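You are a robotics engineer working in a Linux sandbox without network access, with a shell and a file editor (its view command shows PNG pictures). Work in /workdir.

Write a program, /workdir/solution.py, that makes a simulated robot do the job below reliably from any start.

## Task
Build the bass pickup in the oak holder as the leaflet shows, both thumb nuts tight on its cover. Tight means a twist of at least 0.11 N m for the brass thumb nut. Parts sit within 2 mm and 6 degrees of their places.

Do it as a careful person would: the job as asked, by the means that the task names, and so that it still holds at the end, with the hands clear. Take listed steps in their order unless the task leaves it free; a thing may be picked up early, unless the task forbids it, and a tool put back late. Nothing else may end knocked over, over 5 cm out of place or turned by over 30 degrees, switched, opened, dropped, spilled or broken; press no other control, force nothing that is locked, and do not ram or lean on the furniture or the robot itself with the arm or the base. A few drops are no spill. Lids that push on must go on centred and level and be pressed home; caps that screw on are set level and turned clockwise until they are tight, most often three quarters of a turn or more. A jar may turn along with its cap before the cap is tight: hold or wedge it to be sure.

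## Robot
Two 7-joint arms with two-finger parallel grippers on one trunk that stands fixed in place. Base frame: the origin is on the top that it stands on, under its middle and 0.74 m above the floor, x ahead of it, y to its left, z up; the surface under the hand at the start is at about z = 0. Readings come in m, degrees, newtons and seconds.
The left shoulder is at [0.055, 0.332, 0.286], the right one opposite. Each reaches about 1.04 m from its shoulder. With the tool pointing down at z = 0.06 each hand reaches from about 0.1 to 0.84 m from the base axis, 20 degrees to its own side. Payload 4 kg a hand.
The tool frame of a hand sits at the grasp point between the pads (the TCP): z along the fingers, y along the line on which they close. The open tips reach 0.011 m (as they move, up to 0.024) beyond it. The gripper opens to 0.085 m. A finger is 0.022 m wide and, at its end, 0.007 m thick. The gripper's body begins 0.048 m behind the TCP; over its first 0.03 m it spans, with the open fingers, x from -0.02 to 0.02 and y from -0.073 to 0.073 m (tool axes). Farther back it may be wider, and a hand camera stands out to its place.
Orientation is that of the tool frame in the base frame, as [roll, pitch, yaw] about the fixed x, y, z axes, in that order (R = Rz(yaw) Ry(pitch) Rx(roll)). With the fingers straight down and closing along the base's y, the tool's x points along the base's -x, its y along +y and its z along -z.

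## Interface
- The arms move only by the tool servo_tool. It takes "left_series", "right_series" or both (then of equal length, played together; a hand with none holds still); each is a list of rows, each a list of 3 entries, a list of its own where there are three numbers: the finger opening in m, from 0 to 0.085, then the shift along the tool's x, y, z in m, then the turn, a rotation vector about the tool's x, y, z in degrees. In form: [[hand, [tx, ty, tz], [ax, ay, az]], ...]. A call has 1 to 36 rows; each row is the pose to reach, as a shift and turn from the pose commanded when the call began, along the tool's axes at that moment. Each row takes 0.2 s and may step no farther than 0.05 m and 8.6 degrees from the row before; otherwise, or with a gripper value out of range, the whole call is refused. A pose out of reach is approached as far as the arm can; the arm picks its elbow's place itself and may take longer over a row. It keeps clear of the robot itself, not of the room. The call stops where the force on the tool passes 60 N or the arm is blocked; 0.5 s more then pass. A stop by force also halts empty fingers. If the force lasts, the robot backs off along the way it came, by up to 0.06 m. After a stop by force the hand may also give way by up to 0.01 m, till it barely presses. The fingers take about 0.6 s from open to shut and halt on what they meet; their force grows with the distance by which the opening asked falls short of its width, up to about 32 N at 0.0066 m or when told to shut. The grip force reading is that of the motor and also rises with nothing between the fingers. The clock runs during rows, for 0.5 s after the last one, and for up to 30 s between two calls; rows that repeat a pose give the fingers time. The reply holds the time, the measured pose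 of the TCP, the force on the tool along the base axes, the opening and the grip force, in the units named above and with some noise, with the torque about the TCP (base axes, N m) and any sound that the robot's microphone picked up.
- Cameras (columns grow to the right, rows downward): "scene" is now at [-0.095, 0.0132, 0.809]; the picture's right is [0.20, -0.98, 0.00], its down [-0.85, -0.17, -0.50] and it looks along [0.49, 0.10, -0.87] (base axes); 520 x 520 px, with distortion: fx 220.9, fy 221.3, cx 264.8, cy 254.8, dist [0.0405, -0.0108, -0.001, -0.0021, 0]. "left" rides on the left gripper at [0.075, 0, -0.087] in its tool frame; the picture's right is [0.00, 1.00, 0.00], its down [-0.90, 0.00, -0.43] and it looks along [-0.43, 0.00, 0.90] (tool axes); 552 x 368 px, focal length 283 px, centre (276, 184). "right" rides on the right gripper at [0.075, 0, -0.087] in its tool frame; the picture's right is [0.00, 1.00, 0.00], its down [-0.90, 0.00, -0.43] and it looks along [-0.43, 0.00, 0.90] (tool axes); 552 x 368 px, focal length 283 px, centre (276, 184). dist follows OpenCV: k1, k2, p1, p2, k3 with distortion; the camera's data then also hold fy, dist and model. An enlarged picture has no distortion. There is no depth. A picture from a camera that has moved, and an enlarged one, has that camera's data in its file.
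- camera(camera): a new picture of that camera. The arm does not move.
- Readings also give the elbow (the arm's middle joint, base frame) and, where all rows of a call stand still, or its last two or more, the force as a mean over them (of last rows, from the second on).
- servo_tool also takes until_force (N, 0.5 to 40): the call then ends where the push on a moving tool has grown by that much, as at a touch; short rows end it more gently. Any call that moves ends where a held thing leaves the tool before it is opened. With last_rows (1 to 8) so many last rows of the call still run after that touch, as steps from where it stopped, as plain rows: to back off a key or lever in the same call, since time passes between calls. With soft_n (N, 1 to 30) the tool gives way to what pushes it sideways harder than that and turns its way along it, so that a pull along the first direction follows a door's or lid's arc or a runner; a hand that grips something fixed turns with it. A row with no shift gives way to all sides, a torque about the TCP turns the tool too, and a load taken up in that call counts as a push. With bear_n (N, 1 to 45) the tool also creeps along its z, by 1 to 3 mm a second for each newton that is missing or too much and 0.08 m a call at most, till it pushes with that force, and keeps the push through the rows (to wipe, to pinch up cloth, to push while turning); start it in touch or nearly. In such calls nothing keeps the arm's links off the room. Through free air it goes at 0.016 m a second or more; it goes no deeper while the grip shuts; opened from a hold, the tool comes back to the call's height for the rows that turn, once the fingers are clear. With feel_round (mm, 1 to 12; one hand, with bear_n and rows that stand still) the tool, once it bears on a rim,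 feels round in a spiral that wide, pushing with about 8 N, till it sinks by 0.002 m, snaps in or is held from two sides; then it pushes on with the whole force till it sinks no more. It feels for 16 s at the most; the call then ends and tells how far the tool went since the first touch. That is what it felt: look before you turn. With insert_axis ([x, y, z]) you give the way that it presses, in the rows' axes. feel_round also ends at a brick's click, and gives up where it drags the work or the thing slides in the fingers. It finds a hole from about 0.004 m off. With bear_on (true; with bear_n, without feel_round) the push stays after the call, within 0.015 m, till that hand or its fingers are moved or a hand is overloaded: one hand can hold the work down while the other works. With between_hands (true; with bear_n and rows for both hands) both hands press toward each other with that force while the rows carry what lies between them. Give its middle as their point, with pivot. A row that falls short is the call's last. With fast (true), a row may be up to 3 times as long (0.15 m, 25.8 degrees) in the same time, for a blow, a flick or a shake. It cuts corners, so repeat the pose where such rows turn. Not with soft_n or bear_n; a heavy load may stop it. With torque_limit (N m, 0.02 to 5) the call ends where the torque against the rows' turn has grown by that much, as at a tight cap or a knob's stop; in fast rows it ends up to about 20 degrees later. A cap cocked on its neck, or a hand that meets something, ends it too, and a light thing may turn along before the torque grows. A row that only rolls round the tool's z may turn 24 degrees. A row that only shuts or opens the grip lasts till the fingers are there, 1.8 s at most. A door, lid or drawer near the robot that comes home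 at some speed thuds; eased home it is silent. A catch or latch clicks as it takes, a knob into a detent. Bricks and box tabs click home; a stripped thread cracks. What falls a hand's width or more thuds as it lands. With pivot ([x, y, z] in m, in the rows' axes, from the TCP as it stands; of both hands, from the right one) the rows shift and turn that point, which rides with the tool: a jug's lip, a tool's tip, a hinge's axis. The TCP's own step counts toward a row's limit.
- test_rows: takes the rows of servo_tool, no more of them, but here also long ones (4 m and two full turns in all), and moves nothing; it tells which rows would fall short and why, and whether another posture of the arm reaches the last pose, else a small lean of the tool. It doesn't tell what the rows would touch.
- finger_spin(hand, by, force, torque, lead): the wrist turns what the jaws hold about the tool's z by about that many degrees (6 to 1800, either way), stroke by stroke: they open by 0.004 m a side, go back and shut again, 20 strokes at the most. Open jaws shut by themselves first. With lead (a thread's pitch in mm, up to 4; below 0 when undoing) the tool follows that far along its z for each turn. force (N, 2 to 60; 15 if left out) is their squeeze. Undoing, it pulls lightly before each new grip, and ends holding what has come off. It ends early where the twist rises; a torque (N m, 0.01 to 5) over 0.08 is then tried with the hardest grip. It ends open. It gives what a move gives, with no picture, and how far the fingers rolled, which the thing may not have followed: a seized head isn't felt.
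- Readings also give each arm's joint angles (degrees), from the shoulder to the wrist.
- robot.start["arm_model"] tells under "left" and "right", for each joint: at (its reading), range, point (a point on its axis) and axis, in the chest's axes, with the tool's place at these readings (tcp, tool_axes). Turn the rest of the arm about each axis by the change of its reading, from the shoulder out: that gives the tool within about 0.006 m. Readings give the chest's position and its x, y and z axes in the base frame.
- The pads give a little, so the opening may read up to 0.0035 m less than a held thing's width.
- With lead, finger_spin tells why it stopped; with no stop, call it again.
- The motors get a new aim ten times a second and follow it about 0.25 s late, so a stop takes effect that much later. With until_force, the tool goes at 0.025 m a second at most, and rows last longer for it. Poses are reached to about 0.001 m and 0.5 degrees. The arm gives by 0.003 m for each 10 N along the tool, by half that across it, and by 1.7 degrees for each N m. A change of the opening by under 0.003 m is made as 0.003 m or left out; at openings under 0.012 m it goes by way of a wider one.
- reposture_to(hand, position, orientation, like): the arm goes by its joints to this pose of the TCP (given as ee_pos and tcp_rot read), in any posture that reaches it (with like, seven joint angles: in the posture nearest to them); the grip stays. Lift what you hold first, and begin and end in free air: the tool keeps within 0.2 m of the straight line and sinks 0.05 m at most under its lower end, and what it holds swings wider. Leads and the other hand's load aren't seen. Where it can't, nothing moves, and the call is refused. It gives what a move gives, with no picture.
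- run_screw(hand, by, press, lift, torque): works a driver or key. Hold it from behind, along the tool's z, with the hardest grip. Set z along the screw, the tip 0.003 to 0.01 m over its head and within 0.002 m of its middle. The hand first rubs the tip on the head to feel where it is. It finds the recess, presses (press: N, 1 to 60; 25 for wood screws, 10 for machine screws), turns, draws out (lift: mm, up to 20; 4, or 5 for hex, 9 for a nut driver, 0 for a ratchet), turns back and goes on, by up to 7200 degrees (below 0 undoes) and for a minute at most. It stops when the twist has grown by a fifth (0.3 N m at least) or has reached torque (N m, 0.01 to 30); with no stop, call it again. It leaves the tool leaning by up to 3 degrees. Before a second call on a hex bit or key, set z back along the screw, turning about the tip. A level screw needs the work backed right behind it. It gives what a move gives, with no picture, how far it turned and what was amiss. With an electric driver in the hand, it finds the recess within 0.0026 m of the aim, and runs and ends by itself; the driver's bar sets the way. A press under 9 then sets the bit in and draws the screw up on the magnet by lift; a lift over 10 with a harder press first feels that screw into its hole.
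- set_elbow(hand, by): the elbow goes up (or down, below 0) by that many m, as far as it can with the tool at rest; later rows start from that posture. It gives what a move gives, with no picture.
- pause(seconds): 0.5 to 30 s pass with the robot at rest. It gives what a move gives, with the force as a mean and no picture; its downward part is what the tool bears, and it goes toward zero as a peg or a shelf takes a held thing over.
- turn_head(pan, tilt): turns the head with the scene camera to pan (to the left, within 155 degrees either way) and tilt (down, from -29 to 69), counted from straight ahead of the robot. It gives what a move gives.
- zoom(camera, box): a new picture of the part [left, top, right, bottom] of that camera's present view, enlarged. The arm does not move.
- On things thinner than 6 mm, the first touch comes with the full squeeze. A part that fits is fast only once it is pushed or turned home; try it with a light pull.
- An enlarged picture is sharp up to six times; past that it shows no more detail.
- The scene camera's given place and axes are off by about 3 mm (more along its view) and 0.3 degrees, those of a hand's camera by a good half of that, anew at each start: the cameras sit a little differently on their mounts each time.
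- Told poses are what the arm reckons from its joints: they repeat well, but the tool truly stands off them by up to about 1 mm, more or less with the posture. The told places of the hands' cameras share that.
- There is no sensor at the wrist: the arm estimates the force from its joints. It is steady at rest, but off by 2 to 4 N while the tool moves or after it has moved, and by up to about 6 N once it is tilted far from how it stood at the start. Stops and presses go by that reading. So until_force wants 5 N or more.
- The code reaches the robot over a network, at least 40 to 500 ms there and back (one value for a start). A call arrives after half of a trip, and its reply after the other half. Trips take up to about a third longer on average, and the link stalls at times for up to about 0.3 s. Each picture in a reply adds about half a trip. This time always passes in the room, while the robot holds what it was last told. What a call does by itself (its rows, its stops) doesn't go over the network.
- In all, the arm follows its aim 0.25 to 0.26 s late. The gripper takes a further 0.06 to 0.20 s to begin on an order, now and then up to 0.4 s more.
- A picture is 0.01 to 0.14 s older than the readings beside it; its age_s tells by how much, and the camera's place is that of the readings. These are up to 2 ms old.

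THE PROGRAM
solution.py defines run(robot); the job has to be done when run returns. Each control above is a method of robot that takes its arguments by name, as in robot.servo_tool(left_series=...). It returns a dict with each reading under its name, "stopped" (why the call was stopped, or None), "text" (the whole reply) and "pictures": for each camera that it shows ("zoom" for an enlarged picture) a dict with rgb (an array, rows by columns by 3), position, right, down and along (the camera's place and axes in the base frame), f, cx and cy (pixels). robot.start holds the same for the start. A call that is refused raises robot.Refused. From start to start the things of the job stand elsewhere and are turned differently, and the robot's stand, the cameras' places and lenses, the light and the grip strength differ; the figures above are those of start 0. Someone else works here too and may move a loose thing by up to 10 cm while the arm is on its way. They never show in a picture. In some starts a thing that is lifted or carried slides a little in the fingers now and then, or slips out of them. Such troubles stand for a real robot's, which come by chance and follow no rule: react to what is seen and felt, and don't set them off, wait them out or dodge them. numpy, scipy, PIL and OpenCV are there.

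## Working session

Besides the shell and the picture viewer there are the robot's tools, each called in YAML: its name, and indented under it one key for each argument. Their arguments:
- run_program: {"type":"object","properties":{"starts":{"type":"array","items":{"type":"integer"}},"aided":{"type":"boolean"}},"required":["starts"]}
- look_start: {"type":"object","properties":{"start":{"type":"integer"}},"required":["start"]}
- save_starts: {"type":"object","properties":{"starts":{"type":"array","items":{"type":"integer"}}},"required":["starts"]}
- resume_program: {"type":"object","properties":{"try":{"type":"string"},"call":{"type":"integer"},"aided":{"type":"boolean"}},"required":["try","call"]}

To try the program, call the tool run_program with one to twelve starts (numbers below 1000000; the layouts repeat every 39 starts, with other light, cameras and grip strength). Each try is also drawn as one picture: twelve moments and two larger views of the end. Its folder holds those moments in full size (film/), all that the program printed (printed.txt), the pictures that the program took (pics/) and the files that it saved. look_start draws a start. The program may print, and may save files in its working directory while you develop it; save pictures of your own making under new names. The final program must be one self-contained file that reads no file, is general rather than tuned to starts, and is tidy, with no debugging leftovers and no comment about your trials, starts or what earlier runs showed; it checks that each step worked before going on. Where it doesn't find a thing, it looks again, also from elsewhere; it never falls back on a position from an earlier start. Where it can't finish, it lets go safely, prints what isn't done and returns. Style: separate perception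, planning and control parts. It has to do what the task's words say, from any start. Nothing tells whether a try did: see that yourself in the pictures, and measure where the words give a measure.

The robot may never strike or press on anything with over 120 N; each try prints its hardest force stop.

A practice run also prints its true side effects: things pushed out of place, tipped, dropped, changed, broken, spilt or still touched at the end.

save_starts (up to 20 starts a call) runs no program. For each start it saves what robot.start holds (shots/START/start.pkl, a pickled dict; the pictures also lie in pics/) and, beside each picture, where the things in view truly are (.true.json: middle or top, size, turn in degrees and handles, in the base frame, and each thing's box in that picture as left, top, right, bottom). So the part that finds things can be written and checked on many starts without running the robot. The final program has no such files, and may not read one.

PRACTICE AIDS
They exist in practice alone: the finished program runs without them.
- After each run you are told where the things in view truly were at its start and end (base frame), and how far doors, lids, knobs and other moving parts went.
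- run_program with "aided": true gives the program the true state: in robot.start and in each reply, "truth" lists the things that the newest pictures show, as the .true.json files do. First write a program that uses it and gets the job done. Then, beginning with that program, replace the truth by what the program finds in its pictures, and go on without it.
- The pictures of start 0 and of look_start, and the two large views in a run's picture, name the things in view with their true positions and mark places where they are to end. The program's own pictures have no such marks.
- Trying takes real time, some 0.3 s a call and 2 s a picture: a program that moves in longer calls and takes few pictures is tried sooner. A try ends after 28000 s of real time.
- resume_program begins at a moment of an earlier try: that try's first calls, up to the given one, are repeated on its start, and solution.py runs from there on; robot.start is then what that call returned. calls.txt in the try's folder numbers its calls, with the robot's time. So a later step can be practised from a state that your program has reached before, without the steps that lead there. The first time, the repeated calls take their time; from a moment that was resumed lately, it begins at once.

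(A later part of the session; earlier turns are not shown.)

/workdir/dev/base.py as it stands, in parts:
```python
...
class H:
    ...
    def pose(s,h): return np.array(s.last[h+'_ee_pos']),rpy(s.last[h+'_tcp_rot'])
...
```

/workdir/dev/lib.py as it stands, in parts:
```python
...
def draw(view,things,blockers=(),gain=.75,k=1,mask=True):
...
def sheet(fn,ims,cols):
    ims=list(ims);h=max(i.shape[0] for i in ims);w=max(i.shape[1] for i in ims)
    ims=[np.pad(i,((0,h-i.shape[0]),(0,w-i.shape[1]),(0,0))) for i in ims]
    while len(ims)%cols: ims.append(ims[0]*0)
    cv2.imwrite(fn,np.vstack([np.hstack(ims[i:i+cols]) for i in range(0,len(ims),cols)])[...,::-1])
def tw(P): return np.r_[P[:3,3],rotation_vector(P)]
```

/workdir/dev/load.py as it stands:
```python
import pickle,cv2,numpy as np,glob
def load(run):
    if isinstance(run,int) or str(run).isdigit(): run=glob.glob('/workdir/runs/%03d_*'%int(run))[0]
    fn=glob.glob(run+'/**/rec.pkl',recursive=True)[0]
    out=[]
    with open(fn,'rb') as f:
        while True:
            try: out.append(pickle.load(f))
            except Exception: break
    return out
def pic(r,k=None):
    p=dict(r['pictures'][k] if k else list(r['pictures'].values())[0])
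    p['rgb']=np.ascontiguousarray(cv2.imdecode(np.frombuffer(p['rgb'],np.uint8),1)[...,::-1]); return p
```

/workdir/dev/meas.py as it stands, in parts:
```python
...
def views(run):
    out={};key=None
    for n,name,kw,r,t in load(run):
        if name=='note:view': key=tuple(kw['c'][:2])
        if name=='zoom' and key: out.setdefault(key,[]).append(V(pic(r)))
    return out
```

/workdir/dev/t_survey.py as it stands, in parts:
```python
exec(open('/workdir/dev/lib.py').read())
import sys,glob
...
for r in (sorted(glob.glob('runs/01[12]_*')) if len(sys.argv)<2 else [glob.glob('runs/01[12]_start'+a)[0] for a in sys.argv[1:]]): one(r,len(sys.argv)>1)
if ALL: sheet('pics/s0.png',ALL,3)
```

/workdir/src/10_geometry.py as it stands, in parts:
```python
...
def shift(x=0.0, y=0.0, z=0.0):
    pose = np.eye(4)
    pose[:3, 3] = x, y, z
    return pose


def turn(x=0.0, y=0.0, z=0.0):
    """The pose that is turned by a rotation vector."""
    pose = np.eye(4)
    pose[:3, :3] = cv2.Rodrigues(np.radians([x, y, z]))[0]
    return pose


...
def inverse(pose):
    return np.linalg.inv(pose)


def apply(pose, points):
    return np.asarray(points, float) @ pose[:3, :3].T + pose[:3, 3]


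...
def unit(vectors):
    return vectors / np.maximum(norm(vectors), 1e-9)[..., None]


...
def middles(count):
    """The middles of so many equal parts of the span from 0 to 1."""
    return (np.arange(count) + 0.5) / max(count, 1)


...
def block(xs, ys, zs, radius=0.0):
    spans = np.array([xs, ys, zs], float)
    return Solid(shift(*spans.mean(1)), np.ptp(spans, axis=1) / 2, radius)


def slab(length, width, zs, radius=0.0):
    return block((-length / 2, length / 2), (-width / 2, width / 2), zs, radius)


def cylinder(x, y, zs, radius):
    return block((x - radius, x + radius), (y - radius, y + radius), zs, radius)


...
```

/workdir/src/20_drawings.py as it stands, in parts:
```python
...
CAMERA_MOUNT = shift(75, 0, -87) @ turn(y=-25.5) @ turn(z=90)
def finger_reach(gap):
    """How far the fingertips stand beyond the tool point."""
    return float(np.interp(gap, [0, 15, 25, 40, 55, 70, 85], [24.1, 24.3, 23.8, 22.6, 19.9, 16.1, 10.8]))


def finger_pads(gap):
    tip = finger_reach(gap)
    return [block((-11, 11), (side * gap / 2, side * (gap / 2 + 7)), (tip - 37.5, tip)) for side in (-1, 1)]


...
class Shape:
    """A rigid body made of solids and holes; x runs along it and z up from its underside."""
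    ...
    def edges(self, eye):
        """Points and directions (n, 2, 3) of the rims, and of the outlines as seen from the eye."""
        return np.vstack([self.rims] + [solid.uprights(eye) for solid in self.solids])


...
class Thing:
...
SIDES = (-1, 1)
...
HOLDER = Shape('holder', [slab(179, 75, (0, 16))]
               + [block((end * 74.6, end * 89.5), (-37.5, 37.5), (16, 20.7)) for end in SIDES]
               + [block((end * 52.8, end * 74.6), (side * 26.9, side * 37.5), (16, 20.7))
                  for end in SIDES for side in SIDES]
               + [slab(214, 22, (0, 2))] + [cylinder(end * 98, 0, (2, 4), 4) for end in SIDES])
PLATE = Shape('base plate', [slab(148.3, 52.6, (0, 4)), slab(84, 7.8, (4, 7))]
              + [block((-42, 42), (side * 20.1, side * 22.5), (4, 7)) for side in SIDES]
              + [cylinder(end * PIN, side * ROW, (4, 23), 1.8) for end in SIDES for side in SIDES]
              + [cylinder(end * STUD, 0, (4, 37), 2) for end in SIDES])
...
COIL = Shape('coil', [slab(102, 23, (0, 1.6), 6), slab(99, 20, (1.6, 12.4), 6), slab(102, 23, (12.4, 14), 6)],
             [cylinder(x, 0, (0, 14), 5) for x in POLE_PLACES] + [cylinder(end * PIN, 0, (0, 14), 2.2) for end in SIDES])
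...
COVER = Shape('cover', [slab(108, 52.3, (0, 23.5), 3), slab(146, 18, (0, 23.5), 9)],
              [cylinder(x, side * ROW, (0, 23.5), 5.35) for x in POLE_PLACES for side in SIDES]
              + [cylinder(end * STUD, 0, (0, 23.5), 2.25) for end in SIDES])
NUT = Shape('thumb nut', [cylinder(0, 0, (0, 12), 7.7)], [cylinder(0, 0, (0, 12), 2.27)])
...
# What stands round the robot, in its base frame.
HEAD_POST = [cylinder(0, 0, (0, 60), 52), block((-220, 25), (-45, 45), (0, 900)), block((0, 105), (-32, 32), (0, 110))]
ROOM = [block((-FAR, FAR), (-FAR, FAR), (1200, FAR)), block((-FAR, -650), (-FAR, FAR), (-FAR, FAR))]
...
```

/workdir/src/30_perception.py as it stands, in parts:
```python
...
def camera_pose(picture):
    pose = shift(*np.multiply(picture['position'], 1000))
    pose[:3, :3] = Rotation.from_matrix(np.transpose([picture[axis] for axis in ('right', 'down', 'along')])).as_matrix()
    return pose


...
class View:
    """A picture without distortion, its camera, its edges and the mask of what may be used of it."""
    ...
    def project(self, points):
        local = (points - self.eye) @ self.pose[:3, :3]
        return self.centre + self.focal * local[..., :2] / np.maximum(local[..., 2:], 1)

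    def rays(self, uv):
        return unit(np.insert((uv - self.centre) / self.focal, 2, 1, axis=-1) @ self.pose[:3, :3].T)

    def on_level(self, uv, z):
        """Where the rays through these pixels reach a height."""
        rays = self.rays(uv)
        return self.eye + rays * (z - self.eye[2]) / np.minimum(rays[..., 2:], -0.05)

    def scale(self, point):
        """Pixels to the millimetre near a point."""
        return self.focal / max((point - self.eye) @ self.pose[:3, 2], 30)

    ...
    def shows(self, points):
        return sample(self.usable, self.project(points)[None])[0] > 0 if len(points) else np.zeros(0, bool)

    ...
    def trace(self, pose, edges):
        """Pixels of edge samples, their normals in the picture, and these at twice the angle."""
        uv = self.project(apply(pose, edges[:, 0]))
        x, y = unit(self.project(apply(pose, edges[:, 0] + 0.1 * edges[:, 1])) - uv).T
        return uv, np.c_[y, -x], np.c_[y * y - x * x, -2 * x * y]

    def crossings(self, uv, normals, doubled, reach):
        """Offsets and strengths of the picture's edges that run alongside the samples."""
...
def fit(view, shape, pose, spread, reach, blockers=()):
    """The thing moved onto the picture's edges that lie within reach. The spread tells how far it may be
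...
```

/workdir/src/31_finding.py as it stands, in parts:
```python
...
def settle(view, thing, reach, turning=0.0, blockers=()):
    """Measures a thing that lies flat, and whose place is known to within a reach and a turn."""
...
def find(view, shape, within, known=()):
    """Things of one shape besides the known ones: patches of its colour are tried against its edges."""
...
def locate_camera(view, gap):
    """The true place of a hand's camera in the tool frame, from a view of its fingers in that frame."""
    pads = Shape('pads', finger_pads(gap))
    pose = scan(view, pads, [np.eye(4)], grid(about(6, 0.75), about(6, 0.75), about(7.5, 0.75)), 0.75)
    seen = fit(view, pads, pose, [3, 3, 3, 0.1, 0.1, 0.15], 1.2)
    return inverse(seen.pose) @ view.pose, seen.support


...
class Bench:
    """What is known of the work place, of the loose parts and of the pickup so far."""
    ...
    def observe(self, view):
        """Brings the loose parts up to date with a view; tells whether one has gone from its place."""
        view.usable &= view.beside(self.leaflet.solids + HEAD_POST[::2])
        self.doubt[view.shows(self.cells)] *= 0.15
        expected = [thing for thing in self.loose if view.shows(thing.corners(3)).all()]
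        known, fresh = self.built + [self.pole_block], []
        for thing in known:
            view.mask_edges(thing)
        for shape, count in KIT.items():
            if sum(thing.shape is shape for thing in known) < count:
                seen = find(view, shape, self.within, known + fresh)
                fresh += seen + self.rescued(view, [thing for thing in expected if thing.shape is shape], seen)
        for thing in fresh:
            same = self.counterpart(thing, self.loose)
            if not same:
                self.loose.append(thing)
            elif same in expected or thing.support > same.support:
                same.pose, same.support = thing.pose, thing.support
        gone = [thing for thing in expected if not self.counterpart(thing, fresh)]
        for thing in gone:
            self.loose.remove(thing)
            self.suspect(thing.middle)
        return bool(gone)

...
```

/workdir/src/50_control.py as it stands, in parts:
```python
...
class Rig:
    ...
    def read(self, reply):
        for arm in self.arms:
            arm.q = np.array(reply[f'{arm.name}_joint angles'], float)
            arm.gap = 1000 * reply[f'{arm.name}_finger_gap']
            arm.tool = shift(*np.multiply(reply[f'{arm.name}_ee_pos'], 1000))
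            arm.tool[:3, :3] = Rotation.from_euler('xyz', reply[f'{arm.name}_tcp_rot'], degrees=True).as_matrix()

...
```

```bash
cd /workdir; cat > /tmp/a.py <<'E'
exec(open('/workdir/dev/lib.py').read())
from scipy.optimize import least_squares
np.set_printoptions(precision=2)
L=load(6);key=None;G={}
for n,name,kw,r,t in L:
    if name=='note:view': key=tuple(kw['c'][:2])
    if name=='zoom' and key: G.setdefault(key,[]).append(pic(r))
S={(0.33,0.08):HOLDER,(0.435,0.107):PLATE,(0.402,-0.153):COVER,(0.243,-0.182):NUT,(0.139,0.186):COIL}
V={k:[(View(p,camera_pose(p)),camera_pose(p)@inverse(CAMERA_MOUNT)) for p in G[k]] for k in S}
def cam(x): return shift(*x[:3])@CAMERA_MOUNT@turn(*x[3:])
def setc(x):
    for k in V:
        for v,T in V[k]: v.pose=T@cam(x);v.eye=v.pose[:3,3]
x=np.array([.9,-.6,-4,0,0,0.]);setc(x)
TH={}
for k,s in S.items():
    v=V[k][0][0]
    TH[k]=max((settle(v,Thing(s,shift(k[0]*1000,k[1]*1000)@turn(z=a)),8,0 if s.round else 10) for a in range(0,180,20) for v,_ in V[k][:2]),key=lambda t:t.support)
    print(s.name,tw(TH[k].pose),TH[k].support)
for it in range(3):
    obs=[]
    for i,(k,t) in enumerate(TH.items()):
        for v,T in V[k]:
            f=fit(v,t.shape,t.pose,[2,2,2,.3,.3,1],1.5)
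            if f.support<.3: continue
            e=v.edges(t.shape,f.pose);e=e[v.shows(apply(f.pose,e[:,0]))];uv,nn,dd=v.trace(f.pose,e);o,st=v.crossings(uv,nn,dd,2)
            j=st.argmax(1);ok=st.max(1)>.6;o=o[np.arange(len(j)),j]
            obs.append((i,k,v,e[ok,0],(uv+o[:,None]*nn)[ok],nn[ok],v.scale(t.middle)))
    def res(p):
        setc(p[:6]);return np.concatenate([((v.project(apply(shift(z=p[-1])@TH[k].pose@shift(*p[6+3*i:8+3*i])@turn(z=p[8+3*i]),e))-uv)*nn).sum(1)/sc for i,k,v,e,uv,nn,sc in obs])
    r=least_squares(res,np.r_[x,np.zeros(16)],loss='cauchy',f_scale=.2);x=r.x[:6];setc(x)
    for i,k in enumerate(TH): TH[k].pose=TH[k].pose@shift(*r.x[6+3*i:8+3*i])@turn(z=r.x[8+3*i])
    print(x,'table',r.x[-1].round(2),np.median(abs(r.fun)).round(3),len(obs))
for k,t in TH.items(): print(t.shape.name,tw(t.pose))
E
python3 /tmp/a.py
```

```text
holder [333.83  77.5    0.42   0.    -0.    90.1 ] 0.726961432492205
base plate [434.72 106.78   0.43   0.     0.    69.59] 0.6143083976762591
cover [ 401.93 -152.22    0.14   -0.      0.    140.34] 0.8766212733722505
thumb nut [ 243.16 -182.32    0.01   -0.     -0.    159.32] 0.7539147202124331
coil [131.   178.     0.     0.     0.    -8.43] 0.0
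[  0.39  -0.74 -26.63   0.13   0.01  -0.02] table 22.51 0.155 20
[ -0.92  -0.32 367.36   0.36   0.53  -3.38] table -392.67 0.175 5Traceback (most recent call last):
  File "/tmp/a.py", line 31, in <module>
    r=least_squares(res,np.r_[x,np.zeros(16)],loss='cauchy',f_scale=.2);x=r.x[:6];setc(x)
    return func(*args, **kwargs)
    vector_fun = VectorFunction(
        fun_wrapped,
    ...<6 lines>...
        workers=workers
    )
    self._update_fun()
    ~~~~~~~~~~~~~~~~^^
    self.f = self.fun_wrapped(xp_copy(self.x))
             ~~~~~~~~~~~~~~~~^^^^^^^^^^^^^^^^^
    return np.atleast_1d(self.fun(x))
                         ~~~~~~~~^^^
    return self.f(x, *self.args, **self.kwargs)
           ~~~~~~^^^^^^^^^^^^^^^^^^^^^^^^^^^^^^
  File "/tmp/a.py", line 30, in res
    setc(p[:6]);return np.concatenate([((v.project(apply(shift(z=p[-1])@TH[k].pose@shift(*p[6+3*i:8+3*i])@turn(z=p[8+3*i]),e))-uv)*nn).sum(1)/sc for i,k,v,e,uv,nn,sc in obs])
                       ~~~~~~~~~~~~~~^^^^^^^^^^^^^^^^^^^^^^^^^^^^^^^^^^^^^^^^^^^^^^^^^^^^^^^^^^^^^^^^^^^^^^^^^^^^^^^^^^^^^^^^^^^^^^^^^^^^^^^^^^^^^^^^^^^^^^^^^^^^^^^^^^^^^^^^^
ValueError: need at least one array to concatenate
```

```bash
cd /workdir; sed -i 's/shift(z=p\[-1\])@TH/TH/' /tmp/a.py; python3 /tmp/a.py
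```

```text
holder [333.83  77.5    0.42   0.    -0.    90.1 ] 0.726961432492205
base plate [434.72 106.78   0.43   0.     0.    69.59] 0.6143083976762591
cover [ 401.93 -152.22    0.14   -0.      0.    140.34] 0.8766212733722505
thumb nut [ 243.16 -182.32    0.01   -0.     -0.    159.32] 0.7539147202124331
coil [131.   178.     0.     0.     0.    -8.43] 0.0
[ 0.39 -0.72 -4.11  0.13  0.01 -0.02] table 0.0 0.158 20
[ 0.4  -0.72 -4.11  0.13  0.01 -0.02] table 0.0 0.157 20
[ 0.4  -0.73 -4.11  0.12  0.02 -0.02] table 0.0 0.157 20
holder [333.98  77.34   0.42   0.    -0.    90.13]
base plate [434.77 106.93   0.43   0.     0.    69.69]
cover [ 402.13 -152.59    0.14   -0.      0.    140.37]
thumb nut [ 243.06 -182.4     0.01    0.     -0.    148.53]
coil [131.   178.     0.     0.     0.    -8.43]
```

```bash
cd /workdir; cat > /tmp/a.py <<'E'
exec(open('/workdir/dev/lib.py').read())
from scipy.optimize import least_squares
np.set_printoptions(precision=2)
D=[]
for s in (0,6,19,20,25,27):
    L=load(f'runs/013_start{s}');k=0
    for n,name,kw,r,t in L:
        if 'left_finger_gap' in r: g={h:1000*r[h+'_finger_gap'] for h in('left','right')}
        if name=='zoom' and k<6:
            D.append((s,kw['camera'],k%3,g[kw['camera']],View(pic(r),CAMERA_MOUNT)));k+=1
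def lines(m,gap,k):
    t1,t2,ln,w,g0=m[:5];tip=finger_reach(gap)+m[5+k];out=[]
    def seg(a,b,n=10):
        a,b=np.array(a,float),np.array(b,float);return np.stack([a+middles(n)[:,None]*(b-a),np.tile(unit(b-a),(n,1))],1)
    for s in(-1,1):
        y=s*(gap/2+g0)
        out+=[seg((w,y+s*t1,tip-ln+1),(w,y+s*t1,tip-7)),seg((w,y+s*t2,tip-ln+1),(w,y+s*t2,tip-7)),seg((-w,y,tip-ln+1),(-w,y,tip-7)),
              seg((w-1,y,tip-ln),(1-w,y,tip-ln)),seg((w,y+s*t1,tip-ln),(w,y+s*t2,tip-ln),5),seg((-w,y,tip-ln),(-w,y+s*t1,tip-ln),2),seg((w-6,y,tip),(6-w,y,tip),5),seg((w-1,y+s*t1,tip-ln),(1-w,y+s*t1,tip-ln))]
    return np.vstack(out)
keys=sorted({d[:2] for d in D});C={}
for s,h,k,g,v in D:
    if k==0: c,_=locate_camera(v,g);C[s,h]=np.r_[c[:3,3]-CAMERA_MOUNT[:3,3],0,0,0]
m=np.array([1.4,6.8,37.5,11,0,0,0,0])
def setc(v,x): v.pose=shift(*x[:3])@CAMERA_MOUNT@turn(*x[3:]);v.eye=v.pose[:3,3]
for reach in(1.0,.7,.5,.3,.3):
    obs=[]
    for s,h,k,g,v in D:
        setc(v,C[s,h]);e=lines(m,g,k);uv,nn,dd=v.trace(np.eye(4),e);sc=v.scale(np.zeros(3));o,st=v.crossings(uv,nn,dd,reach*sc)
        j=(st*np.exp(-.5*(o/(reach*sc*.7))**2)).argmax(1);ok=st[np.arange(len(j)),j]>.5;o=o[np.arange(len(j)),j];obs.append((s,h,k,g,v,ok,uv+o[:,None]*nn,nn,sc))
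    def res(p):
        out=[]
        for s,h,k,g,v,ok,uv,nn,sc in obs:
            i=keys.index((s,h));setc(v,p[8+6*i:14+6*i]);out.append((((v.project(lines(p,g,k)[:,0])-uv)*nn).sum(1)/sc)[ok])
        c=p[8:].reshape(-1,6)
        return np.concatenate(out+[c[:,3:].ravel()*.3,(c[keys.index((0,'right')),:3]-[.4,-.73,-3.8])*.5])
    r=least_squares(res,np.r_[m,np.concatenate([C[k] for k in keys])],loss='soft_l1',f_scale=.1,max_nfev=8);m=r.x[:8]
    for i,k in enumerate(keys): C[k]=r.x[8+6*i:14+6*i]
    print(m,np.median(abs(r.fun)).round(3),len(r.fun))
for k in keys: print(k,C[k])
print(np.mean(list(C.values()),0),[round(d[3],1) for d in D[:12]])
pickle.dump(C,open('/tmp/C.pkl','wb'))
ims=[]
for s,h,k,g,v in D[:6]:
    setc(v,C[s,h]);im=np.clip((v.rgb/255.)**.55*255,0,255).astype('u1')
    for u in v.project(lines(m,g,k)[:,0]): cv2.circle(im,tuple(((u-.5)*16).astype(int).tolist()),14,(0,255,0),-1,cv2.LINE_AA,4)
    ims.append(im)
sheet('pics/s0.png',ims,3)
E
time python3 /tmp/a.py
```

```text
[ 1.5   6.6  37.24 10.91  0.01 -0.23 -0.45 -0.36] 0.039 4464
[ 1.5   6.6  37.24 10.9   0.01 -0.25 -0.46 -0.37] 0.037 4483
[ 1.5   6.6  37.24 10.9   0.01 -0.25 -0.47 -0.37] 0.037 4483
[ 1.5   6.6  37.24 10.91  0.01 -0.26 -0.48 -0.38] 0.037 4460
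[ 1.5   6.6  37.24 10.91  0.01 -0.26 -0.48 -0.38] 0.037 4461
(0, 'left') [-1.64 -1.04  0.8   0.04 -0.02  0.11]
(0, 'right') [ 0.88 -0.46 -3.8  -0.21 -0.1   0.1 ]
(6, 'left') [ 1.35  1.5  -1.39 -0.14  0.09  0.18]
(6, 'right') [ 0.38  0.02 -0.19 -0.15 -0.18  0.03]
(19, 'left') [-1.74  0.   -1.33 -0.04 -0.06 -0.19]
(19, 'right') [-0.25  0.96 -1.92 -0.07 -0.15 -0.24]
(20, 'left') [-0.69 -0.5  -0.61 -0.25 -0.22 -0.24]
(20, 'right') [-0.81  0.46  0.36 -0.07 -0.17  0.03]
(25, 'left') [-0.84  0.05  2.99 -0.18 -0.12  0.02]
(25, 'right') [-0.58  1.2  -0.78  0.25  0.04  0.06]
(27, 'left') [ 1.38 -0.13  0.53 -0.07 -0.05  0.15]
(27, 'right') [ 1.01 -1.03 -1.12 -0.36  0.06  0.02]
[-0.13  0.09 -0.54 -0.11 -0.07  0.  ] [85.2, 39.6, 14.8, 85.2, 40.4, 15.6, 85.2, 40.5, 15.1, 85.2, 40.5, 14.5]
real	0m20.776s
user	0m22.286s
sys	0m0.314s
```

View /workdir/pics/s0.png

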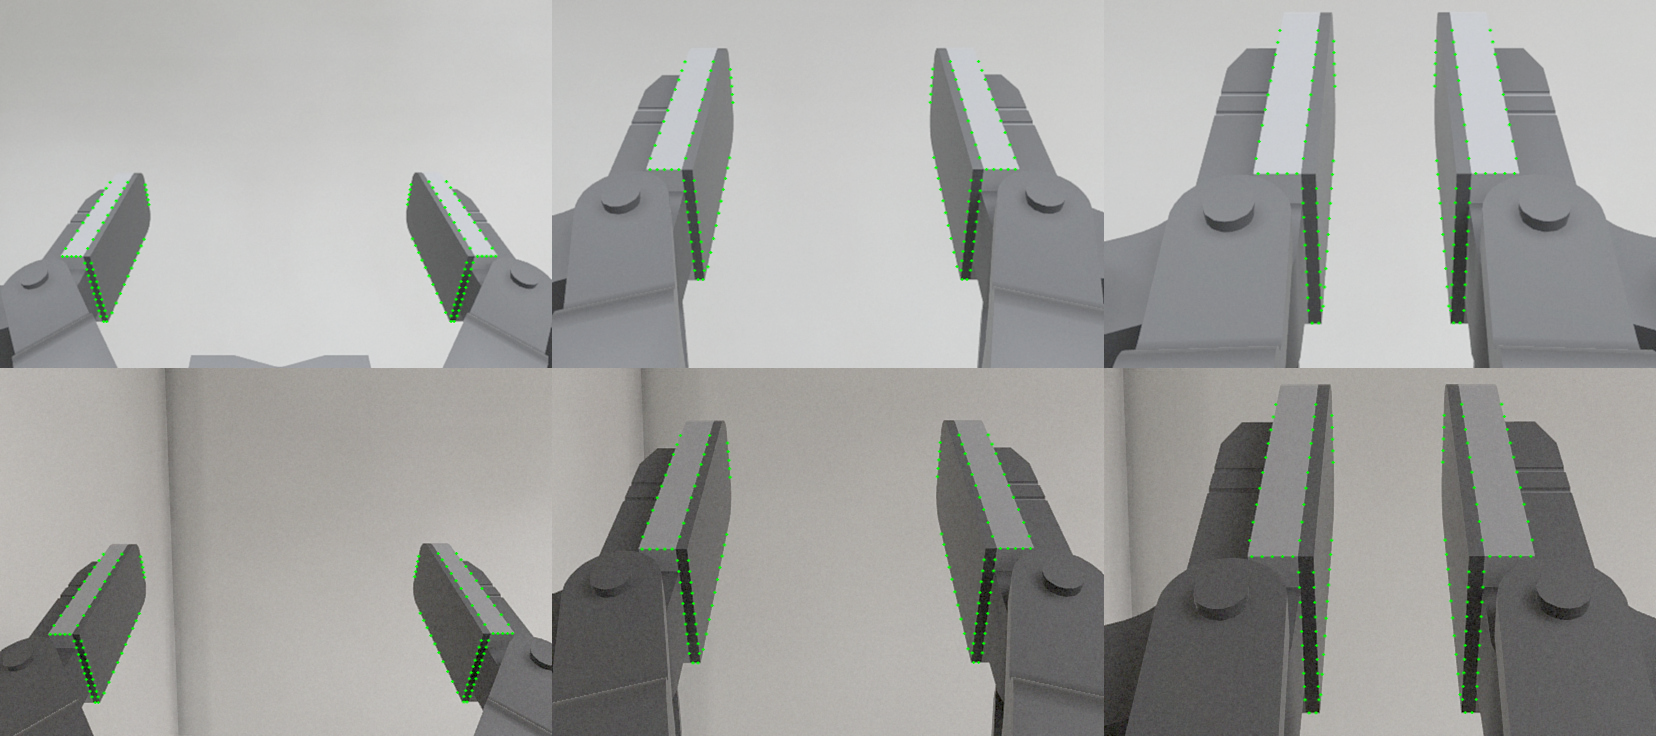

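```bash
cd /workdir; python3 - <<'E'
import re
s=open('src/20_drawings.py').read()
s=s.replace('''def finger_pads(gap):
    tip = finger_reach(gap)
    return [block((-11, 11), (side * gap / 2, side * (gap / 2 + 7)), (tip - 37.5, tip)) for side in (-1, 1)]
''','''def finger_pads(gap, thickness=7.0):
    tip = finger_reach(gap) - 0.3
    return [block((-10.9, 10.9), (side * gap / 2, side * (gap / 2 + thickness)), (tip - 37.2, tip)) for side in (-1, 1)]
''')
open('src/20_drawings.py','w').write(s)
s=open('src/31_finding.py').read()
s=s.replace('''    pads = Shape('pads', finger_pads(gap))
''','''    pads = Shape('rubber', finger_pads(gap, 1.5))
''').replace("[3, 3, 3, 0.1, 0.1, 0.15], 1.2)","[3, 3, 3, 0.03, 0.03, 0.1], 0.8)")
open('src/31_finding.py','w').write(s)
E
cat > /tmp/a.py <<'E'
exec(open('/workdir/dev/lib.py').read())
np.set_printoptions(precision=2)
C=pickle.load(open('/tmp/C.pkl','rb'))
for s in (0,6,19,20,25,27):
    L=load(f'runs/013_start{s}');k=0
    for n,name,kw,r,t in L:
        if 'left_finger_gap' in r: g={h:1000*r[h+'_finger_gap'] for h in('left','right')}
        if name=='zoom' and k<6:
            h=kw['camera'];x=C[s,h];ref=shift(*x[:3])@CAMERA_MOUNT@turn(*x[3:]);c,su=locate_camera(View(pic(r),CAMERA_MOUNT),g[h]);k+=1
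            print((apply(c@inverse(ref),[0,0,20])-[0,0,20]),round(su,2),end=' | ' if k%3 else '\n')
E
time python3 /tmp/a.py
```

```text
[ 0.23  0.01 -0.03] 0.86 | [-0.2   0.02  0.66] 0.87 | [-0.14  0.02  0.48] 0.84
[-0.02 -0.02  0.03] 0.8 | [-0.12 -0.01  0.25] 0.83 | [ 0.28 -0.01 -0.21] 0.86
[0.12 0.04 0.03] 0.86 | [ 0.28  0.06 -0.03] 0.86 | [-1.16  0.06  1.59] 0.8
[ 0.1  -0.08  0.03] 0.8 | [-0.04 -0.06  0.24] 0.84 | [-0.53 -0.06  0.56] 0.84
[0.05 0.12 0.01] 0.82 | [-0.15  0.09  0.38] 0.82 | [ 0.43  0.08 -0.26] 0.84
[0.01 0.06 0.05] 0.77 | [-0.08  0.05  0.29] 0.86 | [ 0.5   0.05 -0.43] 0.9
[ 0.09  0.03 -0.02] 0.86 | [-0.3   0.05  0.56] 0.84 | [-0.2   0.05  0.36] 0.83
[0.15 0.12 0.05] 0.68 | [0.18 0.11 0.09] 0.81 | [0.01 0.1  0.25] 0.8
[-0.09 -0.03  0.02] 0.86 | [-0.26 -0.02  0.39] 0.85 | [ 0.26 -0.01 -0.25] 0.84
[0.12 0.02 0.04] 0.72 | [-0.03  0.03  0.25] 0.84 | [ 0.45  0.03 -0.21] 0.86
[ 0.25 -0.02 -0.  ] 0.84 | [ 0.06 -0.02  0.35] 0.85 | [-0.3  -0.01  0.64] 0.87
[ 0.09 -0.03  0.02] 0.86 | [-0.11 -0.01  0.33] 0.87 | [ 0.27 -0.   -0.12] 0.86
real	0m2.772s
user	0m2.721s
sys	0m0.325s
```

```bash
cd /workdir; cat > /tmp/a.py <<'E'
exec(open('/workdir/dev/lib.py').read())
C=pickle.load(open('/tmp/C.pkl','rb'))
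ims=[]
POST=Shape('post',[cylinder(0,0,(0,12),52),block((0, 105), (-32, 32), (0, 110))])
for s in (0,6,19):
    L=load(f'runs/013_start{s}');Z=[(kw['camera'],pic(r)) for n,name,kw,r,t in L if name=='zoom']
    for h,p in Z[-2:]:
        if h=='scene': continue
        x=C[s,h];v=View(p,camera_pose(p)@inverse(CAMERA_MOUNT)@shift(*x[:3])@CAMERA_MOUNT@turn(*x[3:]));print(v.eye)
        if p is Z[-1][1]: ims.append(draw(v,[Thing(POST,np.eye(4))],gain=.5,mask=False))
        else:
            t=find(v,HOLDER,lambda p:p[:,0]<600);ims.append(draw(v,t,gain=.6,mask=False))
sheet('pics/s0.png',ims[::2]+ims[1::2],3)
E
time python3 /tmp/a.py
```

```text
[362.4 136.6 255. ]
[181.9 -39.4 381.6]
[383.9 209.3 251.6]
[306.2 -40.  315.9]
[316.2 184.5 253.6]
[181.  -40.6 380.1]
real	0m1.890s
user	0m1.934s
sys	0m0.134s
```

View /workdir/pics/s0.png

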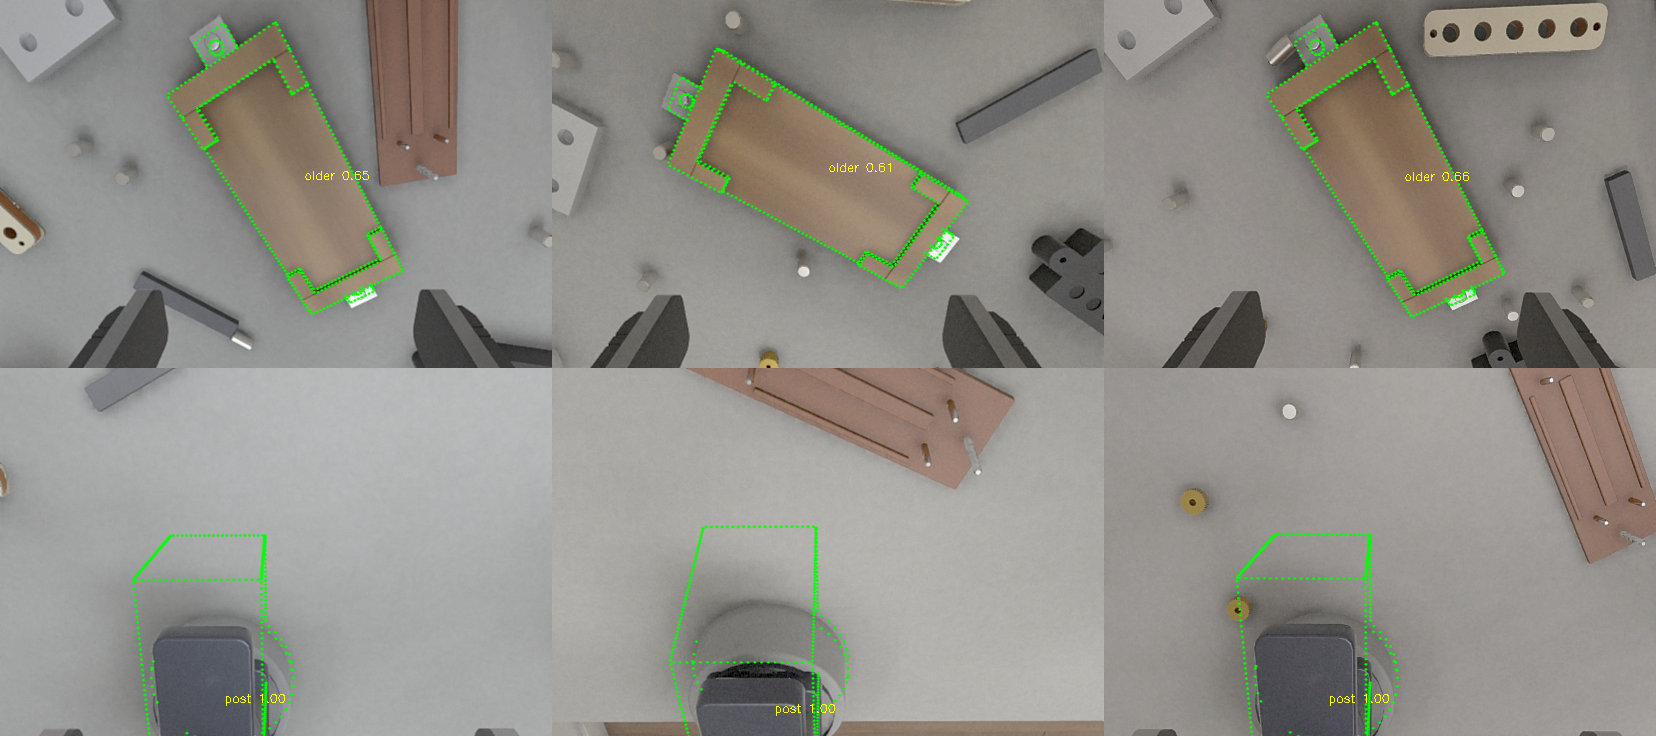

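```bash
cd /workdir; cat > /tmp/a.py <<'E'
exec(open('/workdir/dev/lib.py').read())
V={}
for s in (0,6,19):
    L=load(f'runs/013_start{s}');Z=[(kw['camera'],pic(r)) for n,name,kw,r,t in L if name=='zoom']
    V[s]=View(Z[-1][1],camera_pose(Z[-1][1]))
    if s==0: sc=pic(L[0][3],'scene');Z0=Z
def tri(obs):
    A=0;b=0
    for v,uv in obs:
        d=v.rays(np.array(uv,float));M=np.eye(3)-np.outer(d,d);A=A+M;b=b+M@v.eye
    return np.linalg.solve(A,b)
print(tri([(V[0],(202,640-368)),(V[6],(751-552,703-368))]),tri([(V[0],(204,627-368)),(V[6],(752-552,678-368))]))
print(tri([(V[0],(153,648-368)),(V[6],(697-552,712-368))]),tri([(V[0],(251,648-368)),(V[6],(805-552,712-368))]))
print(V[6].on_level(np.array([765-552,603-368.]),0))
POST=Shape('post',[cylinder(0,0,(0,45),53),block((-100, 78), (-25, 25), (100, 160))])
ims=[draw(V[s],[Thing(POST,np.eye(4))],gain=.5,mask=False) for s in V]
for k in (9,10): p=Z0[k][1];ims.append(draw(View(p,camera_pose(p)),[Thing(POST,np.eye(4))],gain=.5,mask=False))
sheet('pics/s0.png',ims,3)
E
time python3 /tmp/a.py; ls runs/013_start0/film
```

```text
[ 72.4  -1.7 104.5] [73.8 -1.  88.6]
[ 69.1  24.3 107.3] [ 69.1 -27.9 107.5]
[50.7 -0.2  0. ]
00_0s.png
01_9s.png
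02_9s.png
03_17s.png
04_24s.png
05_24s.png
06_29s.png
07_29s.png
08_35s.png
09_43s.png
10_43s.png
11_44s.png
real	0m0.882s
user	0m0.994s
sys	0m0.052s
```

View /workdir/runs/013_start0/film.png

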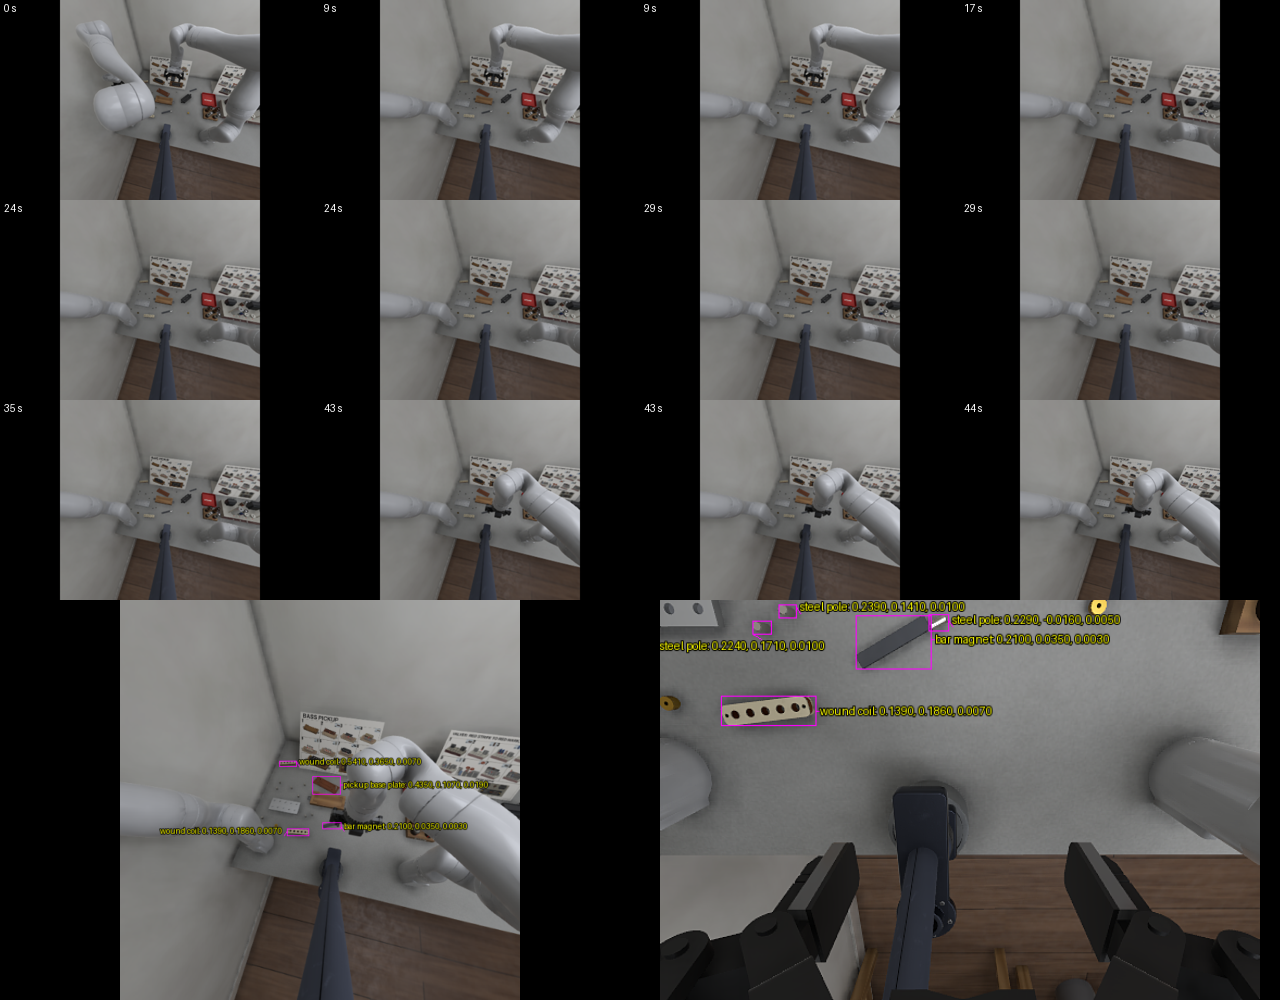

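```bash
cd /workdir; python3 - <<'E'
s=open('src/20_drawings.py').read()
s=s.replace("HEAD_POST = [cylinder(0, 0, (0, 60), 52), block((-220, 25), (-45, 45), (0, 900)), block((0, 105), (-32, 32), (0, 110))]",
"POST_FOOT = [cylinder(0, 0, (0, 85), 52), block((0, 75), (-28, 28), (85, 108))]\nHEAD_POST = POST_FOOT + [block((-220, 22), (-28, 28), (0, 700)), block((-220, 0), (-70, 70), (700, 900))]")
s=s.replace("[slab(214, 22, (0, 2))] + [cylinder(end * 98, 0, (2, 4), 4) for end in SIDES])","[slab(219, 24, (0, 3))])")
open('src/20_drawings.py','w').write(s)
s=open('src/31_finding.py').read()
s=s.replace("HEAD_POST[::2]","POST_FOOT")
open('src/31_finding.py','w').write(s)
E
cat > /tmp/a.py <<'E'
exec(open('/workdir/dev/lib.py').read())
C=pickle.load(open('/tmp/C.pkl','rb'))
ims=[];im2=[]
for s in (0,6,19,20,25,27):
    L=load(f'runs/013_start{s}');Z=[(kw['camera'],pic(r)) for n,name,kw,r,t in L if name=='zoom']
    p=Z[6][1];v=View(p,camera_pose(p));h=max(find(v,HOLDER,lambda p:(p[:,0]>100)&(p[:,0]<520)),key=lambda t:t.support);b=Bench(h)
    p=Z[7][1];v=View(p,camera_pose(p));t0=time.time();l=settle(v,b.leaflet,30,5)
    print(s,round(h.support,2),tw(inverse(b.leaflet.pose)@l.pose),round(l.support,2),round(time.time()-t0,1))
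    ims.append(draw(v,[l],mask=False))
    for h,p in Z[-2:-1]:
        if h=='scene' or s>19: continue
        x=C[s,h];v=View(p,camera_pose(p)@inverse(CAMERA_MOUNT)@shift(*x[:3])@CAMERA_MOUNT@turn(*x[3:]))
        t=find(v,HOLDER,lambda p:p[:,0]<600);im2.append(draw(v,t,gain=.6,mask=False));print(t[0].support)
sheet('pics/s0.png',ims+im2,3)
E
time python3 /tmp/a.py; grep -n -i -A3 "spin" runs/007_start0/calls.txt | head -40; cat runs/007_start0/printed.txt | tail -40
```

```text
0 0.58 [ 0.1 -0.3 -0.  -0.   0.  -1.2] 0.31 0.0
0.676108576270048
6 0.6 [23.6  6.   0.1 -0.  -0.  -2. ] 0.49 0.0
0.6343730262263303
19 0.58 [-14.    2.7  -0.   -0.   -0.   -2.8] 0.38 0.0
0.6820517903643513
20 0.56 [-0.5 -5.1  0.  -0.  -0.   0. ] 0.49 0.0
25 0.6 [-2.5 -4.6  0.1 -0.  -0.  -0. ] 0.37 0.0
27 0.59 [ 10.1 -14.5  -0.    0.    0.    3.5] 0.39 0.0
103:103 197.4 s finger_spin
104-104 197.6 s camera
105:105 228.0 s finger_spin
106-106 228.3 s camera
107:107 247.1 s finger_spin
108-108 247.3 s camera
109:109 260.1 s finger_spin
110-110 260.4 s camera
111-111 261.6 s servo_tool
112-112 261.9 s zoom
   T [('l pole', [0.346, 0.095, 0.037], 125.0, 0), ('l pole', [0.343, 0.058, 0.046], -94.0, 70)]
== over
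go right [ 0.4021 -0.1526  0.11  ] err [ 0.  -1.   0.4] [-0.3  0.2 -0.2] None [0.9, -0.4, 0.9] 0.0648 0.1 [27.2, 26.1, 0.5, 114.7, -0.8, 39.0, 114.5]
go right [ 0.4021 -0.1526  0.0304] err [ 0.3 -0.2  0. ] [-0.2  0.1 -0.3] None [1.2, 0.8, 0.9] 0.0648 0.1 [26.9, 36.5, -0.3, 118.1, 0.0, 25.2, 113.6]
go right [ 0.4021 -0.1526  0.0304] err [ 0.3 -0.2 -0.2] [-0.1  0.1 -0.3] None [1.2, 0.7, 0.9] 0.0524 32.0 [26.8, 36.5, -0.3, 118.1, 0.0, 25.2, 113.7]
go right [ 0.4021 -0.1526  0.1   ] err [ 0.  -0.6  0.5] [-0.2  0.1 -0.3] None [-0.7, 0.7, -0.4] 0.0524 32.2 [27.7, 27.3, 1.0, 115.3, -1.0, 37.3, 114.7]
   T [(' cover', [0.402, -0.153, 0.082], -40.0, 0)]
go right [0.3341 0.0772 0.1   ] err [-0.1 -0.  -0.4] [-0.  -0.3 -0.2] None [-0.5, -1.3, -0.3] 0.0524 31.5 [65.5, 38.1, 14.8, 94.5, -11.8, 49.2, 44.4]
go right [0.3341 0.0772 0.085 ] err [-0.1  0.1  0. ] [ 0.  -0.  -0.4] None [0.9, -0.5, 0.0] 0.0524 31.6 [65.0, 39.3, 14.2, 95.5, -12.2, 46.8, 44.9]
   T [(' cover', [0.334, 0.077, 0.066], -90.0, 0)]
go right [0.3341 0.0772 0.0479] err [-0.5 -0.  11.5] [-0.  -0.1 -0.4] stopped in row 17 (right hand): the force on the tool changed by as much as was asked; the commanded pose now lies on the row's line, as far along as the tool got [-0.1, 1.1, 1.8] 0.0524 31.6 [64.4, 41.8, 13.2, 96.4, -12.6, 43.4, 45.1]
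    ["stopped in row 17 (right hand): the force on the tool changed by as much as was asked; the commanded pose now lies on the row's line, as far along as the tool got"]
   T [(' cover', [0.334, 0.078, 0.041], -90.0, 0)]
   z rel seat 9.5
go right [0.3336 0.0772 0.0594] err [ 0.1 -0.1 -0.1] [ 0.  -0.   0.5] None [0.4, 0.6, -0.1] 0.0576 0.0 [64.4, 41.8, 13.3, 96.4, -12.7, 43.4, 44.7]
go right [0.3341 0.0772 0.1   ] err [-0.4 -0.5  0.1] [ 0.  -0.   0.5] None [-0.4, 0.7, -0.3] 0.0576 0.0 [64.8, 37.8, 13.9, 94.7, -11.2, 48.9, 43.5]
   T [('l pole', [0.346, 0.095, 0.037], 125.0, 0), ('l pole', [0.342, 0.058, 0.046], -90.0, 90), (' cover', [0.334, 0.077, 0.04], -90.0, 4)]
==  nut
go right [ 0.2432 -0.1823  0.11  ] err [-1.7 -0.4 -0.9] [-0.2 -0.1  0.3] None [-0.2, -0.8, 0.7] 0.0276 0.0 [36.6, 12.0, -2.6, 140.5, 1.3, 27.3, 109.5]
go right [ 0.2432 -0.1823  0.0273] err [-1.5  0.4 -0.9] [ 0.1 -0.1  0.5] None [0.7, -1.1, 1.5] 0.0276 0.0 [6.3, 40.0, -45.6, 144.5, 80.1, 27.9, 26.2]
go right [ 0.2432 -0.1823  0.0273] err [-1.7  0.4 -0.8] [ 0.  -0.1  0.5] None [0.7, -1.1, 1.5] 0.014 31.7 [6.3, 40.0, -45.6, 144.5, 80.2, 27.9, 26.2]
go right [ 0.2432 -0.1823  0.1   ] err [-1.5  0.  -0.7] [0.1 0.  0.5] None [0.7, 0.3, 0.2] 0.014 31.8 [-13.4, 33.8, -72.1, 139.6, 52.2, 42.1, 50.2]
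   T []
go right [0.3341 0.0132 0.1   ] err [-0.8  0.2 -1. ] [-0.   0.2  0.4] None [0.6, -0.2, -0.6] 0.014 32.1 [12.4, 53.7, -67.9, 103.3, 55.7, 64.3, 79.3]
go right [0.3341 0.0132 0.0923] err [-0.2 -0.2 -0.6] [ 0.1 -0.1  0.4] None [-0.1, -0.1, 1.5] 0.014 32.3 [12.8, 54.1, -67.0, 103.9, 56.6, 63.5, 78.6]
   T []
go right [0.3341 0.0132 0.0683] err [-0.4 -0.1  6.8] [ 0.  -0.1  0.4] stopped in row 13 (right hand): the force on the tool changed by as much as was asked; the commanded pose now lies on the row's line, as far along as the tool got [-0.3, 0.1, 1.9] 0.014 31.7 [13.5, 55.3, -65.3, 104.7, 58.3, 61.5, 77.4]
    ["stopped in row 13 (right hand): the force on the tool changed by as much as was asked; the commanded pose now lies on the row's line, as far along as the tool got"]
   T []
   z rel seat 4.8
['time: 197.4', 'right_ee_pos: [0.3329, 0.0133, 0.0743]', 'right_tcp_rot: [-179.6, 0.0, -130.2]', 'right_force: [0.9, 0.4, 0.7]', 'right_mean force: [0.89, 0.42, 0.67]', 'right_ft_torque: [-0.12, -0.05, -0.17]', 'right_finger_gap: 0.0224', 'right_gripper_force: 0.0', 'right_joint angles: [76.3, 39.1, 37.0, 107.2, -32.3, 44.4, -151.9]', 'right_elbow: [0.13, -0.0712, 0.61]', 'fingers rolled: 850.0', 'strokes: 5']
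   T []
['time: 228.0', 'right_ee_pos: [0.3333, 0.0128, 0.0747]', 'right_tcp_rot: [-179.7, -0.2, -76.2]', 'right_force: [-0.1, -1.3, 0.6]', 'right_mean force: [-0.12, -1.4, 0.57]', 'right_ft_torque: [0.06, 0.02, -0.05]', 'right_finger_gap: 0.0224', 'right_gripper_force: 0.1', 'right_joint angles: [67.2, 36.3, 23.0, 107.0, -20.2, 40.6, -109.0]', 'right_elbow: [0.1629, -0.1009, 0.6229]', 'fingers rolled: 181.0', 'strokes: 3', 'stopped: the twist at the wrist rose to the torque asked for']
   T []
['time: 247.1', 'right_ee_pos: [0.3333, 0.0129, 0.0743]', 'right_tcp_rot: [-179.8, 0.0, -99.9]', 'right_force: [0.0, 0.6, -0.8]', 'right_mean force: [0.11, 0.55, -0.75]', 'right_ft_torque: [-0.06, -0.11, 0.01]', 'right_finger_gap: 0.0224', 'right_gripper_force: 0.0', 'right_joint angles: [71.4, 37.4, 29.5, 107.2, -26.2, 42.1, -127.0]', 'right_elbow: [0.1478, -0.0871, 0.6179]', 'fingers rolled: 79.0', 'strokes: 2', 'stopped: the twist at the wrist rose to the torque asked for']
   T []
['time: 260.1', 'right_ee_pos: [0.3337, 0.0131, 0.0739]', 'right_tcp_rot: [-179.8, 0.0, -128.2]', 'right_force: [-0.5, 0.4, 1.1]', 'right_mean force: [-0.33, 0.37, 1.08]', 'right_ft_torque: [-0.03, -0.1, -0.02]', 'right_finger_gap: 0.0224', 'right_gripper_force: 0.0', 'right_joint angles: [76.3, 39.2, 37.3, 107.2, -32.7, 44.6, -149.4]', 'right_elbow: [0.1299, -0.0701, 0.6088]', 'fingers rolled: 18.0', 'strokes: 2', 'stopped: the twist at the wrist rose to the torque asked for']
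   T []
go right [0.3337 0.0131 0.1339] err [-0.5  0.   0.5] [ 0.  -0.1  0. ] None [0.8, -0.8, 0.5] 0.0304 0.0 [79.5, 33.4, 41.8, 104.0, -27.1, 53.0, -153.9]
real time 151 cpu 1
real	0m4.444s
user	0m4.396s
sys	0m0.168s
```

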